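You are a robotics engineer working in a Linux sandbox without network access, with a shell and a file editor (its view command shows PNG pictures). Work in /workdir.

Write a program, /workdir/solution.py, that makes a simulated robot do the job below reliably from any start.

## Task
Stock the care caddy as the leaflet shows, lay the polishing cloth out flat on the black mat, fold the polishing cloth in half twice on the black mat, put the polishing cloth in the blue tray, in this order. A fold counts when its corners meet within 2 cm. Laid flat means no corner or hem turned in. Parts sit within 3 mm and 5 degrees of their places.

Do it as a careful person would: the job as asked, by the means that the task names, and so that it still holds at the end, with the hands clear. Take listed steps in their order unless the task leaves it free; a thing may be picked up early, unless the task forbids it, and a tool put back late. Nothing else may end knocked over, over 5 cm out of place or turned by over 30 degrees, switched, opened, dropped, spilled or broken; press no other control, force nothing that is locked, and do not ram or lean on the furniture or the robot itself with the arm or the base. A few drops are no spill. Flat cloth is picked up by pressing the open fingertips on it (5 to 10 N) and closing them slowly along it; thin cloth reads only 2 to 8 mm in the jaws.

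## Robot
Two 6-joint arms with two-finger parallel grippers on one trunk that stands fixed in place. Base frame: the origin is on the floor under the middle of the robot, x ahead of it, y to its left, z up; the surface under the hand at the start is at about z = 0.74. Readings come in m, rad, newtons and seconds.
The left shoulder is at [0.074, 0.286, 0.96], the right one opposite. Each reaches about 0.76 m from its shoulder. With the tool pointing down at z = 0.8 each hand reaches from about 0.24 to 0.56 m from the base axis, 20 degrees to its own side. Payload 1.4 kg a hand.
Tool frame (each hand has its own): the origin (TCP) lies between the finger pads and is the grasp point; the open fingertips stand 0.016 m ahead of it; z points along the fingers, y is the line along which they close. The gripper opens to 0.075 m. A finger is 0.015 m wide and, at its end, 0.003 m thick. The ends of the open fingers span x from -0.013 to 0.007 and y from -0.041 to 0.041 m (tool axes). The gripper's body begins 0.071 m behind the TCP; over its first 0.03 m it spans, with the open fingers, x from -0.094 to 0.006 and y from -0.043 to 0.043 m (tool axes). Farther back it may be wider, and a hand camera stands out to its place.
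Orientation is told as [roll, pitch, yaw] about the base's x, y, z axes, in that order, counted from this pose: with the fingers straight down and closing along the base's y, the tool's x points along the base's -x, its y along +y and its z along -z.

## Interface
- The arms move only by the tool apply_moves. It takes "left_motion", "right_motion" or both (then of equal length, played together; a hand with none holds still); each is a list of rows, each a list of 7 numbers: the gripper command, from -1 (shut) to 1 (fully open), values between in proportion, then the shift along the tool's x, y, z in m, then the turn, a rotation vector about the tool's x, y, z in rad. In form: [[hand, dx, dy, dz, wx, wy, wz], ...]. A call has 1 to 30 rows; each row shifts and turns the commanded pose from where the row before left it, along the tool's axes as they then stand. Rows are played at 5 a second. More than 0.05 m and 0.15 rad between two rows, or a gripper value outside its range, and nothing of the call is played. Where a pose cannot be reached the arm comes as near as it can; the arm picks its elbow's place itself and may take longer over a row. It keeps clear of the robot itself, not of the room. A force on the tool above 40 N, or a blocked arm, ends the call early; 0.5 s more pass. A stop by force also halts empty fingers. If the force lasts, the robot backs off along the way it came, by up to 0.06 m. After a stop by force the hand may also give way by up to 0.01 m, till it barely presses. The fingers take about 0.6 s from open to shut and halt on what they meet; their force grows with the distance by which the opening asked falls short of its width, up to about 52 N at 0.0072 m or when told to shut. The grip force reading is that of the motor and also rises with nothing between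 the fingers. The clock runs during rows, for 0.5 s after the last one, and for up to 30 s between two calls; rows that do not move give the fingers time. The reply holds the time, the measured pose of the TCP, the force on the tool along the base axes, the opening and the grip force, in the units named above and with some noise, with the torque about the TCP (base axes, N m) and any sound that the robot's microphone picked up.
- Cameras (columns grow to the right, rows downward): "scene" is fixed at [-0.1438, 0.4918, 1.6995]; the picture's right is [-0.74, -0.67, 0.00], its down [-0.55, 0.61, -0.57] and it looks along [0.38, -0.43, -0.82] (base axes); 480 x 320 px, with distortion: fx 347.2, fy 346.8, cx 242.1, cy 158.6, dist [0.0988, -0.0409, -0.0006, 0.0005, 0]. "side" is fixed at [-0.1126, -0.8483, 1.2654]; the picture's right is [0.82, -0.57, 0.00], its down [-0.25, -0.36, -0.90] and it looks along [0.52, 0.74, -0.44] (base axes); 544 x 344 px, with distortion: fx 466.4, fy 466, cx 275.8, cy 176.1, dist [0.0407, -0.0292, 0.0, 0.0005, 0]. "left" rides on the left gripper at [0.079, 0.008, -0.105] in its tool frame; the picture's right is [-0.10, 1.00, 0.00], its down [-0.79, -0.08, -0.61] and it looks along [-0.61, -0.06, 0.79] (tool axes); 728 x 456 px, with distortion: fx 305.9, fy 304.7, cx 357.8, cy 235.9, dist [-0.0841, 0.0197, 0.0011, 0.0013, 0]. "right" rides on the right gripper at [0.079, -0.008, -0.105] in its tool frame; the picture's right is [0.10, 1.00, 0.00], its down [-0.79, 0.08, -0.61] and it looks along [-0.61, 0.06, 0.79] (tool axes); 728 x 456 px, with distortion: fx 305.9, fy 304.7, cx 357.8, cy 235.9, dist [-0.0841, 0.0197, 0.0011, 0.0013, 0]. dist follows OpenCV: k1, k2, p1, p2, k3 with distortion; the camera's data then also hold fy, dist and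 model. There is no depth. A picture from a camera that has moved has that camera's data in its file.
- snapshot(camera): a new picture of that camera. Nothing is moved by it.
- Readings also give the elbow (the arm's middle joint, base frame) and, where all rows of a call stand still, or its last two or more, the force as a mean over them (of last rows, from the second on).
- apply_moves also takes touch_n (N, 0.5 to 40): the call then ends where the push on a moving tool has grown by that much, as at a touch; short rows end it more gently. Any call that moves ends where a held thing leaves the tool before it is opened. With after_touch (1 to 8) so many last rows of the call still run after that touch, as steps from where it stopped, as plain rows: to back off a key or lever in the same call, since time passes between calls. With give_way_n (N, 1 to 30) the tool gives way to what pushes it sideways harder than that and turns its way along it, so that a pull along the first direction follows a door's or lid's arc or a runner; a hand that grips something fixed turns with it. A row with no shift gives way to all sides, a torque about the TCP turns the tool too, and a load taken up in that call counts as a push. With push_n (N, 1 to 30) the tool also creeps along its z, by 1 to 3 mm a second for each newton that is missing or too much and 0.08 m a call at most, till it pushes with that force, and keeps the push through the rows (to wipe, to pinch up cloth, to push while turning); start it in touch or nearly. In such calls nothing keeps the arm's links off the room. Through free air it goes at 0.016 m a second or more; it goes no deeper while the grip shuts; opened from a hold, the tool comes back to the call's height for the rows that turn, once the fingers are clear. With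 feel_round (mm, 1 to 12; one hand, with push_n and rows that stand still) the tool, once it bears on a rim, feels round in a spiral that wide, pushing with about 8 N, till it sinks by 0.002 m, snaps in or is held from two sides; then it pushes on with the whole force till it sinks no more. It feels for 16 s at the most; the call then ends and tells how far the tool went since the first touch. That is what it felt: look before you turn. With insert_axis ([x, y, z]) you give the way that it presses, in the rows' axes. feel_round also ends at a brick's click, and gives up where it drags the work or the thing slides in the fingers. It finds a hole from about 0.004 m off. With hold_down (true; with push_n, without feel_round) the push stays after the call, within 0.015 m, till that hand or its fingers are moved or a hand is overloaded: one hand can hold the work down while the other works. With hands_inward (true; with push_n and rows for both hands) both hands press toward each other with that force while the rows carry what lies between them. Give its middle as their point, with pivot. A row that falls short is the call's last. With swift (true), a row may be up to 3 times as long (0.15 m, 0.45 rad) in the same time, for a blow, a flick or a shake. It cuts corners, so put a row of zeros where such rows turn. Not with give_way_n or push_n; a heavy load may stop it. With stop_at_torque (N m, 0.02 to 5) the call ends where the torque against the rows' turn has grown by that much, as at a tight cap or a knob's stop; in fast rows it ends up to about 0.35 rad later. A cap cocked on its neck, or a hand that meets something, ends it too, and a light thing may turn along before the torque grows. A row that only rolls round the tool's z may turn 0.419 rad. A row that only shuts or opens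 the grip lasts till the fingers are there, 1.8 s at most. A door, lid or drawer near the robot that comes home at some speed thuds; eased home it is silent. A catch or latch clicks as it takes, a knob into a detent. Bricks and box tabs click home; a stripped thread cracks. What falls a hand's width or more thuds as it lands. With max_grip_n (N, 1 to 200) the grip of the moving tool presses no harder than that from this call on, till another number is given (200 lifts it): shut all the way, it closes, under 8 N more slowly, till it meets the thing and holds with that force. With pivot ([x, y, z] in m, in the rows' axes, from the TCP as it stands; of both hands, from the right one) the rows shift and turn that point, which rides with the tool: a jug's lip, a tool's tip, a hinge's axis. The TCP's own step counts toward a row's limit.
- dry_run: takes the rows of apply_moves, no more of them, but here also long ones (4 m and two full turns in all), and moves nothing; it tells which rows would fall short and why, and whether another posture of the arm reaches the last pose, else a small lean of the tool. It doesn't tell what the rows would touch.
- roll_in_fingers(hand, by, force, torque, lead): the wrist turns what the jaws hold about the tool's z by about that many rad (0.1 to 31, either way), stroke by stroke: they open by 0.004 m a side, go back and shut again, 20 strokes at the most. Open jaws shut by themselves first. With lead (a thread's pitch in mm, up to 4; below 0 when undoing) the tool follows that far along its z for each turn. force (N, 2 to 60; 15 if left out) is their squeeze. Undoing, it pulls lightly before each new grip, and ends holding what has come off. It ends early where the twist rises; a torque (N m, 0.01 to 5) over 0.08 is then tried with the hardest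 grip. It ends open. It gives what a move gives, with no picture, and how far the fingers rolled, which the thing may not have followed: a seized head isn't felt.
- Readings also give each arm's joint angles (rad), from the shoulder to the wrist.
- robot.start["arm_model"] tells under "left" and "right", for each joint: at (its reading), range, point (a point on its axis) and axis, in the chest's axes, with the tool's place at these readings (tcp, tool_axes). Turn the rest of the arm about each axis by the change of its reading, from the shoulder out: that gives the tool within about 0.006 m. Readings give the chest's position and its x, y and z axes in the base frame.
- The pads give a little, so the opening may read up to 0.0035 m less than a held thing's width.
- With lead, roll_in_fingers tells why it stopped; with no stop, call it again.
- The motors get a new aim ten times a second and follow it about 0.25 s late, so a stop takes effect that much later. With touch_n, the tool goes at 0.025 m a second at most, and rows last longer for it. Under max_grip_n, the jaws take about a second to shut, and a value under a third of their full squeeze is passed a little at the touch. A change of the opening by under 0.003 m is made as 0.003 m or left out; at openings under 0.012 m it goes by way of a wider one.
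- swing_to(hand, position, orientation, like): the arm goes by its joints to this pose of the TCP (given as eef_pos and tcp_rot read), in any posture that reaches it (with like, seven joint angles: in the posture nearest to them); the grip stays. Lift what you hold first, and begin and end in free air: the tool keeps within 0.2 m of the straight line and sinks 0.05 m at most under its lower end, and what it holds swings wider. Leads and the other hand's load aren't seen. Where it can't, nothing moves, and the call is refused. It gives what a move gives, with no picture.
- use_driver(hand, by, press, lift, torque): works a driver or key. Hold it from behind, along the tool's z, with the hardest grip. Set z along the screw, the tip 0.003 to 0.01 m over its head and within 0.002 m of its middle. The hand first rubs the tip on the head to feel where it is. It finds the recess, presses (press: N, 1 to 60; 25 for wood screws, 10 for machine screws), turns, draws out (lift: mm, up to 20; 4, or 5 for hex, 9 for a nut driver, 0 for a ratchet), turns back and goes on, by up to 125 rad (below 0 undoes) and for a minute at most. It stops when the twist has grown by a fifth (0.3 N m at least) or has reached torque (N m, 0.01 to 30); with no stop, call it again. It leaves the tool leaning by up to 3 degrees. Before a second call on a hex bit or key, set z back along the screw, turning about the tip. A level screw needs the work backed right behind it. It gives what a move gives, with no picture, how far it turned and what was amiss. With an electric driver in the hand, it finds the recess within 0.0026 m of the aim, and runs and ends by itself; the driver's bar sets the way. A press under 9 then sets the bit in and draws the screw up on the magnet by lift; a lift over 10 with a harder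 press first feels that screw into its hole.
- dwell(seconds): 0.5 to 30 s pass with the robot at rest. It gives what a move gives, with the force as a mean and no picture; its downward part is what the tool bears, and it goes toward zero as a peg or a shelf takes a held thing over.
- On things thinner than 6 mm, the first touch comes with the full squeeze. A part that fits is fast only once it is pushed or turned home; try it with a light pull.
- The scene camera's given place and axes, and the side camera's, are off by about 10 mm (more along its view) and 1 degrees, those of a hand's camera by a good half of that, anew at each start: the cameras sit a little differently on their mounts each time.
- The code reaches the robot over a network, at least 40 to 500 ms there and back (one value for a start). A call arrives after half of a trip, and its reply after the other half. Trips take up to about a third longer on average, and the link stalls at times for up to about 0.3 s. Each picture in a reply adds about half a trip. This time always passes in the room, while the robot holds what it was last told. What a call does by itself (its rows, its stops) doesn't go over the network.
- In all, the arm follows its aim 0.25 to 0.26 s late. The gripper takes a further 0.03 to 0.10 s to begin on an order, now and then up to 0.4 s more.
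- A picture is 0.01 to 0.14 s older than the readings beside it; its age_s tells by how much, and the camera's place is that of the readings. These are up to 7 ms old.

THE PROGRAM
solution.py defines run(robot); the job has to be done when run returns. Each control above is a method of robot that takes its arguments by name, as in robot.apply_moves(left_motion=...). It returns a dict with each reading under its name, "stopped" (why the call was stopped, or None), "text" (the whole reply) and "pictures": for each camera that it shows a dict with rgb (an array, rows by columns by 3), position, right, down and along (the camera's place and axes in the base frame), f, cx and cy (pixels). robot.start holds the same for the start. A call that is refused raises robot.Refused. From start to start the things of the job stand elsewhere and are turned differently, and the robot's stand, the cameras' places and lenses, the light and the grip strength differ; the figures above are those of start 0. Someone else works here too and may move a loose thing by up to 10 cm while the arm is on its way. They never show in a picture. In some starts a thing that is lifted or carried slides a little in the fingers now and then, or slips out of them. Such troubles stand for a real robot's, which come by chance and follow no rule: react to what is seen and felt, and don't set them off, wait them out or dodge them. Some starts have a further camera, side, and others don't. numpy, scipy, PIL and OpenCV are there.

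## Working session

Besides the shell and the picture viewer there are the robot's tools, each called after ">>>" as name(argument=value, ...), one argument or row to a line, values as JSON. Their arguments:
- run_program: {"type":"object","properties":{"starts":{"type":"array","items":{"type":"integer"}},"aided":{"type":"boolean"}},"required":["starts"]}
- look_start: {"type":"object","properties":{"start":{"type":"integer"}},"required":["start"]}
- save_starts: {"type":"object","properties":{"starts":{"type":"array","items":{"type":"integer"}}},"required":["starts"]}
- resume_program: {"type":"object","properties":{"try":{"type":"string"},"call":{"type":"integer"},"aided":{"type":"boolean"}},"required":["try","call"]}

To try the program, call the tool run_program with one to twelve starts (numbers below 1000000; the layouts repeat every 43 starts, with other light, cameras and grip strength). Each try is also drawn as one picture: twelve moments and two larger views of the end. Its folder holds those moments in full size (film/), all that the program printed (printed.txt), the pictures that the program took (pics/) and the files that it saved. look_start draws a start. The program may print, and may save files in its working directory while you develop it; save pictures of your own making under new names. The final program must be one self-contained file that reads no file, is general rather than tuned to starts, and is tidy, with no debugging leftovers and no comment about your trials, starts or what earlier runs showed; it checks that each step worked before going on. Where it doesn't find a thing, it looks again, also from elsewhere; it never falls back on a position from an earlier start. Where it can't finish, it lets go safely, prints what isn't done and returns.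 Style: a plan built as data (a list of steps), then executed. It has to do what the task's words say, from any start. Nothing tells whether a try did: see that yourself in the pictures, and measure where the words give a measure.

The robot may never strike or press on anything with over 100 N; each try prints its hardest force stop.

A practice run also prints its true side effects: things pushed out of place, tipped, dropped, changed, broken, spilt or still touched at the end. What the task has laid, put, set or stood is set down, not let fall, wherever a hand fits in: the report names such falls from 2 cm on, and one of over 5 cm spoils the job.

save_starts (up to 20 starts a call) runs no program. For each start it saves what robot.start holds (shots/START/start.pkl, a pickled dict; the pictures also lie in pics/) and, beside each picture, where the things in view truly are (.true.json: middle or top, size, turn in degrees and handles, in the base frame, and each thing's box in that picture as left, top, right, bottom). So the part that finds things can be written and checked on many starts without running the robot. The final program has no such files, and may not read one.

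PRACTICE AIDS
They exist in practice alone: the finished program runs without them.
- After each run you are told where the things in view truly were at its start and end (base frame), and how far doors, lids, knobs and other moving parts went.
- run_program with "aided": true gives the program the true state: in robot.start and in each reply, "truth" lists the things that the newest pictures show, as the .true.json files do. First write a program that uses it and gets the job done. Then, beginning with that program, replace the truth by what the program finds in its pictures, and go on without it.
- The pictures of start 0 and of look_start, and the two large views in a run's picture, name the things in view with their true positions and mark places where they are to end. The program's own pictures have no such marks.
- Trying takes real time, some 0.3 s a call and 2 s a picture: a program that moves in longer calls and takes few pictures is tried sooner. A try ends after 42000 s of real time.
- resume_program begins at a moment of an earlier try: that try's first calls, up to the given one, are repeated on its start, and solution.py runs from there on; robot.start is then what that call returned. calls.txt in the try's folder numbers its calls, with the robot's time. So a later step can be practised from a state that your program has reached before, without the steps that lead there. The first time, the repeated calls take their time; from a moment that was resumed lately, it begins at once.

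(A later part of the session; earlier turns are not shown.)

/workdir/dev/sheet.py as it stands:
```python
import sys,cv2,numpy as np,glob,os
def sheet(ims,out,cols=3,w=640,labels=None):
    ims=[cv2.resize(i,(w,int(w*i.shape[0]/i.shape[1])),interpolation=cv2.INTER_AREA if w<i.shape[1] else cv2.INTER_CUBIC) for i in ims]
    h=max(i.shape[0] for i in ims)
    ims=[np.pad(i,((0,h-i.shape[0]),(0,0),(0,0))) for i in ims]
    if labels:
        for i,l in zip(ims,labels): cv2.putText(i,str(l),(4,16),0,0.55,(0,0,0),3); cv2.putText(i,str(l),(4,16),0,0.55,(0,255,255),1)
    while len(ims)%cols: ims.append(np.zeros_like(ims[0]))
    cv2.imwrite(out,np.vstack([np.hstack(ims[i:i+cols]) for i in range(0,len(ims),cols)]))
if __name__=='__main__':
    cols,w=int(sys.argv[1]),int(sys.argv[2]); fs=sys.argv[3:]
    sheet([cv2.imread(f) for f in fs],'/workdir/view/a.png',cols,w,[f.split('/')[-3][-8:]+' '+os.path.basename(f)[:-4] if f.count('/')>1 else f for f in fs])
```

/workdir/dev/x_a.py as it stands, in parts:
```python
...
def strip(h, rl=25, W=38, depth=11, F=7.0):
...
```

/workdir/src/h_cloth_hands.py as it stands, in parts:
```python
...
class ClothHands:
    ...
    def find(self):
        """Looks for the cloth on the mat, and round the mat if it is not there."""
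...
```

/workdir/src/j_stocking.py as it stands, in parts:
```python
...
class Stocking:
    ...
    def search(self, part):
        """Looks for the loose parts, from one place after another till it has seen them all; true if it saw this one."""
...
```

```bash
cd /workdir; cat > dev/pre.py <<'E'
import glob,re,sys
for d in sorted(glob.glob('runs/1[56][01248]_*')):
    L=[l for l in open(d+'/log.txt') if 'STATE' in l or '  act' in l]
    for i,l in enumerate(L):
        if re.search(r'STATE F\d',l) and 'MEET' in l and L[i-1].find('STATE S')>0:
            acts=[]
            for m in L[:i][::-1]:
                a=re.search(r'act (\w+) ?(\(\S*\))?',m)
                if a:
                    acts.append(a[1][:4]+(a[2] or '').strip("(),'")[:1])
                    if a[1] in('hang','drape'): break
            s=L[i-1]; g=lambda p,t:(re.search(p,t) or [0,'?'])[1]
            print(d[5:].replace('start',''), ' '.join(acts[::-1]).ljust(34), 'true',g(r'true (\S+)',s),'z',g(r' z (\S+)',s),'sides',g(r'sides (\S+)',s),'=>',g(r'area (\S+)',l),g(r'fill (\S+)',l),g(r'box (\S+)',l),g(r'MEET (\S+)',l),g(r' z (\S+)',l))
E
python3 dev/pre.py
```

```text
151_11 hang turnn                         true [8,6,9,1] z [1,12,1,4] sides [278,278,285,285] => 0.0423 0.943 [147,305] {10:28,32:17} [15,7,4,2]
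151_13 hang scrar scral taut turnn turnn scral true [3,8,7,3] z [3,1,12,1] sides [285,276,280,288] => 0.0416 0.978 [146,291] {10:8,32:7} [15,13,1,6]
151_15 hang scral taut turnn scrar        true [7,3,-2,-3] z [1,4,1,1] sides [281,287,287,290] => 0.0427 0.988 [148,292] {21:2,30:4} [6,3,1,3]
151_17 hang scral taut turnn scrar taut   true [-9,20,5,-16] z [1,2,4,1] sides [290,284,281,283] => 0.0428 0.980 [149,293] {10:12,32:1} [1,3,13,12]
151_18 hang turnn taut                    true [-4,13,10,-11] z [7,1,12,5] sides [286,283,286,287] => 0.0423 0.982 [147,293] {10:8,32:15} [3,1,1,14]
151_19 hang turnn taut                    true [4,-2,-6,2] z [3,1,1,5] sides [289,286,282,282] => 0.0420 0.978 [147,293] {10:4,32:2} [1,4,3,2]
151_2 hang taut turnn scrar              true [7,-3,-3,10] z [1,9,5,14] sides [282,287,283,291] => 0.0430 0.980 [149,294] {21:10,30:7} [1,10,14,8]
151_20 hang turnn scral                   true [4,0,7,3] z [2,1,20,1] sides [290,282,275,286] => 0.0413 0.969 [146,293] {10:6,32:3} [20,15,1,1]
151_21 hang taut turnn turnn taut         true [0,-5,3,2] z [12,5,2,10] sides [288,282,279,286] => 0.0421 0.975 [148,292] {10:2,32:8} [3,5,9,1]
151_22 hang taut                          true [-8,4,7,-11] z [1,11,6,3] sides [278,284,284,281] => 0.0424 0.975 [148,293] {21:10,30:6} [3,6,15,8]
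151_22 hang taut turnn taut               true [-7,5,5,-10] z [1,5,1,2] sides [281,283,276,281] => 0.0422 0.981 [147,293] {21:2,30:4} [4,5,7,6]
151_7 hang taut                          true [-4,-11,2,6] z [1,3,4,5] sides [277,284,286,284] => 0.0418 0.986 [145,292] {10:3,32:6} [3,1,1,6]
162_10 hang taut scral                    true [12,6,-3,7] z [1,13,1,1] sides [282,280,276,283] => 0.0429 0.919 [158,296] {10:21,32:24} [16,17,8,14]
162_14 hang taut turnn                    true [7,-10,4,8] z [4,1,25,6] sides [286,287,285,282] => 0.0430 0.973 [146,303] {21:34,30:36} [1,4,1,26]
162_16 hang turnn turnn scral scrar taut turnn true [-9,3,5,8] z [5,1,1,1] sides [285,283,284,287] => 0.0421 0.983 [147,291] {10:1,32:6} [8,7,1,3]
162_19 hang taut                          true [2,-1,-9,1] z [1,1,1,4] sides [287,286,279,279] => 0.0409 0.962 [147,289] {10:5,32:6} [4,1,1,4]
162_22 hang turnn taut                    true [-10,12,12,-8] z [5,13,15,12] sides [281,287,282,280] => 0.0431 0.925 [155,301] {21:36,30:18} [15,13,1,1]
162_3 hang taut                          true [-7,13,2,-10] z [7,1,1,1] sides [285,281,282,282] => 0.0414 0.962 [146,295] {10:13,32:5} [5,1,4,1]
162_31 hang taut turnn scrar              true [7,10,-10,-3] z [1,2,6,2] sides [284,290,283,279] => 0.0424 0.957 [146,303] {10:3,32:4} [6,7,5,1]
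162_6 hang turnn turnn turnn             true [10,-12,3,27] z [16,11,12,17] sides [277,286,285,279] => 0.0423 0.978 [148,293] {21:16,30:13} [15,16,1,2]
162_7 hang scral turnn taut taut         true [-3,-8,1,11] z [1,5,3,11] sides [280,280,286,288] => 0.0429 0.985 [149,293] {21:8,30:9} [1,1,9,10]
162_8 hang taut                          true [3,3,2,-3] z [1,13,12,8] sides [283,283,282,287] => 0.0418 0.981 [145,293] {21:17,30:17} [1,1,17,18]
162_8 hang taut turnn scrar turnn taut   true [3,-2,-2,-1] z [1,5,9,13] sides [281,275,278,285] => 0.0416 0.974 [147,291] {21:3,30:13} [1,12,15,14]
162_9 hang turnn turnn taut              true [0,-2,4,5] z [2,1,14,1] sides [283,289,284,283] => 0.0429 0.983 [149,293] {21:15,30:4} [8,17,2,4]
164_227 hang scral turnn turnn taut turnn  true [-3,-4,6,22] z [5,14,16,17] sides [281,284,282,283] => 0.0422 0.970 [148,293] {10:22,32:16} [22,1,7,23]
164_235 hang turnn scral                   true [-2,2,5,2] z [1,5,5,1] sides [285,289,279,286] => 0.0424 0.975 [149,293] {21:14,30:5} [8,13,17,10]
164_235 hang taut turnn scrar taut         true [-7,-1,8,1] z [4,10,7,1] sides [278,289,286,278] => 0.0431 0.904 [156,306] {21:19,30:38} [1,1,7,9]
164_236 hang turnn taut turnn scral        true [-6,2,11,6] z [3,11,3,1] sides [286,288,281,288] => 0.0421 0.975 [148,292] {21:11,30:11} [1,17,21,11]
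164_240 hang turnn turnn turnn             true [5,16,27,-3] z [1,16,24,2] sides [279,283,286,286] => 0.0413 0.963 [146,293] {21:34,30:28} [32,30,8,11]
164_241 hang scral turnn                   true [6,9,6,-3] z [14,17,6,6] sides [279,284,282,288] => 0.0412 0.981 [144,292] {21:19,30:9} [1,1,20,10]
164_241 hang taut                          true [-4,1,0,-3] z [11,1,3,6] sides [276,282,281,277] => 0.0443 0.929 [157,304] {10:26,32:46} [5,1,1,2]
164_248 hang                               true [0,15,1,-17] z [6,2,1,1] sides [281,286,277,277] => 0.0415 0.953 [149,293] {21:4,30:9} [1,1,3,4]
164_248 hang scrar scral turnn taut taut   true [0,17,1,-10] z [1,3,3,1] sides [281,285,288,283] => 0.0425 0.978 [149,292] {10:8,32:2} [4,9,12,10]
164_248 hang scrar taut turnn              true [0,14,-3,-13] z [1,1,4,1] sides [286,282,282,286] => 0.0427 0.985 [148,293] {21:4,30:9} [2,4,8,3]
164_251 hang turnn turnn taut              true [6,0,-2,1] z [5,1,1,5] sides [287,287,287,283] => 0.0424 0.987 [147,292] {21:3,30:3} [1,1,3,4]
164_254 hang turnn turnn turnn taut        true [8,-6,-8,13] z [2,1,1,3] sides [282,287,285,288] => 0.0421 0.968 [149,292] {10:4,32:2} [3,3,1,2]
164_254 hang turnn turnn taut              true [11,-3,-13,15] z [16,1,1,1] sides [283,286,278,287] => 0.0422 0.961 [147,299] {10:12,32:30} [1,7,5,11]
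164_256 hang taut                          true [3,-1,9,0] z [3,9,13,2] sides [287,285,285,278] => 0.0421 0.982 [147,291] {10:11,32:5} [12,1,1,6]
168_19 hang                               true [6,-1,-3,10] z [2,1,1,6] sides [279,286,281,284] => 0.0433 0.905 [156,306] {10:23,32:39} [2,4,1,11]
168_19 hang taut scrar                    true [7,-7,-2,5] z [12,5,1,5] sides [278,284,286,289] => 0.0414 0.969 [147,291] {10:8,32:6} [1,5,7,3]
168_19 hang turnn taut                    true [3,-3,-1,2] z [10,5,2,5] sides [282,284,285,278] => 0.0421 0.979 [147,293] {10:9,32:8} [1,5,6,1]
168_235 hang scral turnn taut taut         true [-3,1,-2,-3] z [1,4,1,1] sides [284,288,281,277] => 0.0422 0.979 [145,297] {10:7,32:11} [4,1,3,1]
168_241 hang taut                          true [-5,4,2,-5] z [8,1,1,2] sides [281,286,284,283] => 0.0456 0.982 [159,292] {21:32,30:31} [1,1,1,3]
168_241 hang                               true [3,7,4,-1] z [6,4,16,1] sides [282,274,272,295] => 0.0327 0.790 [145,286] {21:89,30:23} [1,1,1,1]
168_241 hang turnn taut                    true [5,5,3,-6] z [10,1,6,1] sides [284,286,284,285] => 0.0418 0.935 [147,304] {21:22,30:24} [6,1,1,6]
168_248 hang taut                          true [0,9,0,-13] z [1,6,3,10] sides [282,283,281,282] => 0.0430 0.967 [150,297] {21:9,30:12} [1,1,9,8]
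168_248 hang taut                          true [19,7,-4,-14] z [1,6,4,1] sides [279,279,276,281] => 0.0428 0.983 [148,293] {21:19,30:6} [1,5,9,4]
168_254 hang                               true [9,0,8,4] z [2,1,1,4] sides [279,288,283,273] => 0.0432 0.921 [155,302] {21:29,30:26} [8,1,3,4]
168_256 hang taut                          true [-1,0,0,1] z [1,6,2,5] sides [285,286,284,286] => 0.0421 0.947 [147,303] {21:14,30:7} [8,10,1,1]
168_3 hang taut                          true [-10,16,4,-14] z [1,1,1,1] sides [288,290,281,277] => 0.0422 0.975 [146,297] {10:9,32:15} [1,1,1,1]
168_4 hang taut                          true [-6,3,5,-2] z [8,8,6,9] sides [283,285,284,284] => 0.0429 0.979 [149,294] {21:9,30:10} [3,3,11,13]
168_5 hang taut                          true [-8,8,7,-7] z [4,5,1,2] sides [285,281,281,289] => 0.0419 0.971 [146,296] {10:6,32:9} [2,1,1,8]
168_7 hang turnn scral turnn taut        true [-2,0,6,4] z [1,1,4,4] sides [283,289,287,284] => 0.0427 0.985 [148,293] {21:2,30:7} [3,3,3,9]
168_7 hang scrar taut                    true [-5,34,3,6] z [10,1,3,1] sides [281,283,287,283] => 0.0422 0.966 [148,295] {21:27,30:5} [5,3,5,2]
```

```bash
cd /workdir; cat dev/tg.py; cat dev/lib.py | head -60; grep -E "near|MISHAP" runs/168_start{19,256,7}/log.txt | cut -c1-200
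```

```text
from lib import *
ims=[];labs=[]
T=os.environ.get('T','st lay3'); M=int(os.environ.get('M',1))
for r in sys.argv[1:]:
  for d in sorted(glob.glob(f'runs/{r}')):
    for f in sorted(glob.glob(d+'/views/*.pkl')):
        t=str(pickle.load(open(f,'rb'))['tag'])
        if not t.startswith(T): continue
        v=load_view(f); ims.append((marked(v) if M else v.rgb[...,::-1])[::-1,::-1].copy()); labs.append(f"{os.path.basename(d)} {v.name}")
a=int(os.environ.get('A',0)); n=int(os.environ.get('N',12))
show(ims[a:a+n],int(os.environ.get('C',3)),int(os.environ.get('W',520)),labs[a:a+n]); print(len(ims))
import sys,pickle,glob,json,os
_ns={}
for f in sorted(glob.glob('/workdir/src/*.py')): exec(compile(open(f).read(),f,'exec'),globals())
sys.path.insert(0,'/workdir/dev')
from sheet import sheet
np.set_printoptions(precision=4,suppress=True,linewidth=160)
def start(s): return pickle.load(open(f'/workdir/shots/{s}/start.pkl','rb'))
def truth(s):
    th={}
    for f in glob.glob(f'/workdir/shots/{s}/pics/*.true.json'):
        for t in json.load(open(f))['things']: th[t['name']]=t
    return th
STARTS=sorted(int(x) for x in os.listdir('/workdir/shots'))
def zoom(im,x0,y0,x1,y1,k=3,step=20,gain=1.0):
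    c=cv2.resize(np.clip(im[y0:y1,x0:x1]*gain,0,255).astype(np.uint8),None,fx=k,fy=k,interpolation=cv2.INTER_CUBIC)
    for x in range(-(-x0//step)*step,x1,step):
        X=int((x-x0+.5)*k); cv2.line(c,(X,0),(X,8),(0,0,255)); cv2.putText(c,str(x),(X-12,20),0,0.38,(0,0,255))
        for y in range(-(-y0//step)*step,y1,step): cv2.circle(c,(X,int((y-y0+.5)*k)),1,(0,0,255),-1)
    for y in range(-(-y0//step)*step,y1,step):
        Y=int((y-y0+.5)*k); cv2.putText(c,str(y),(0,Y+4),0,0.38,(0,0,255))
    return c
def load_view(f):
    d=pickle.load(open(f,'rb')); v=View.__new__(View); v.__dict__.update(d); v.images={}
    v.rgb=cv2.imdecode(d['png'],1); v.hidden=np.unpackbits(d['hid'])[:v.height*v.width].reshape(v.height,v.width)>0
    return v
def views(run,tag=None):
    vs=[load_view(f) for f in sorted(glob.glob(f'{run}/views/*.pkl'))]
    return [v for v in vs if tag is None or str(v.tag).startswith(tag)]
def marked(v):
    im=v.rgb[...,::-1].copy(); c=v.truth.get('polishing cloth')
    if c:
        for i,p in enumerate(v.project(np.array(c['own_corners']))):
            if np.isfinite(p).all() and abs(p).max()<3000: cv2.circle(im,tuple(np.round(p).astype(int)),7,[(0,0,255),(255,0,0),(255,0,255),(255,255,0)][i],2)
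    return im
def ortho(vs,centre,half=0.27,z=MAT_Z+0.003,step=0.001):
    g=level_grid([*centre[:2],0],(half,half),step,z); acc=np.zeros(g.shape,np.float32); best=np.full(g.shape[:2],-9.0)
    for v in vs:
        px=v.project(g); ok=sample((~v.hidden).astype(np.float32),px)>.99
        d=g-v.pose[:3,3]; sc=np.where(ok,-np.linalg.norm(d[...,:2],axis=2),-9); up=sc>best
        acc[up]=sample(v.rgb,px)[up]; best=np.maximum(best,sc)
    return acc[...,::-1].astype(np.uint8).copy(),g
def drawtop(vs,centre,half=0.27,z=MAT_Z+0.003,tips=True):
    im,g=ortho(vs,centre,half,z); P=lambda p:(int(round((p[1]-g[0,0,1])/.001)),int(round((p[0]-g[0,0,0])/.001)))
    f=Footprint(vs,centre,half,z)
    if tips:
        for t in f.tips(): cv2.line(im,P(t.point),P(t.point-0.015*t.inward),(0,0,255),2)
    for i,p in enumerate(vs[0].truth['polishing cloth']['own_corners']): cv2.circle(im,P(p),6,[(0,0,255),(255,0,0),(255,0,255),(255,255,0)][i],2)
    return im[::-1,::-1].copy()
def show(ims,cols=3,w=640,labels=None): sheet(ims,'/workdir/view/a.png',cols,w,labels)
class Still:
    Refused=RuntimeError
    def __init__(s,n): s.start=start(n)
def cell_at(n,mat=None):
    c=Cell(Still(n)); m=truth(n)['black mat']['top'] if mat is None else mat; c.mat=Mat([m[0],m[1],0]); return c
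def virtual(c,side,pose,width,otherpose=None):
    v=View(c.rig.robot.start['pictures'][side]); v.pose=pose@c.arms[side].mount(); v.hidden=gripper_mask(v,c.arms[side].finger_mount,width)
    if otherpose is not None: v.hide_balls(*c.balls(SIDES[1-SIDES.index(side)],otherpose,width))
    return v
runs/168_start19/log.txt:[179 t284.6 r1755] MISHAP the cloth did not come up in the fingers 
runs/168_start19/log.txt:[414 t610.4 r3539] MISHAP the cloth is not where it was seen 
runs/168_start19/log.txt:[564 t815.5 r4561]    near [47,8,3] edge -20 ends 302 [-6,302,0] hand [100,-14,14]
runs/168_start256/log.txt:[213 t349.6 r2273] MISHAP the cloth is not where it was seen 
runs/168_start256/log.txt:[384 t645.5 r4147] MISHAP the cloth did not come up in the fingers 
runs/168_start7/log.txt:[284 t418.6 r2338] MISHAP the cloth's hems did not come up evenly in the fingers 
runs/168_start7/log.txt:[398 t596.1 r3346] MISHAP the cloth did not come up in the fingers 
runs/168_start7/log.txt:[561 t841.1 r4566]    near [36,0,3] edge -14 ends 286 [-6,286,0] hand [97,-7,14]
```

```bash
cd /workdir; T='st near' N=12 C=4 W=470 ./py dev/tg.py '168_*'
```

```text
10
```

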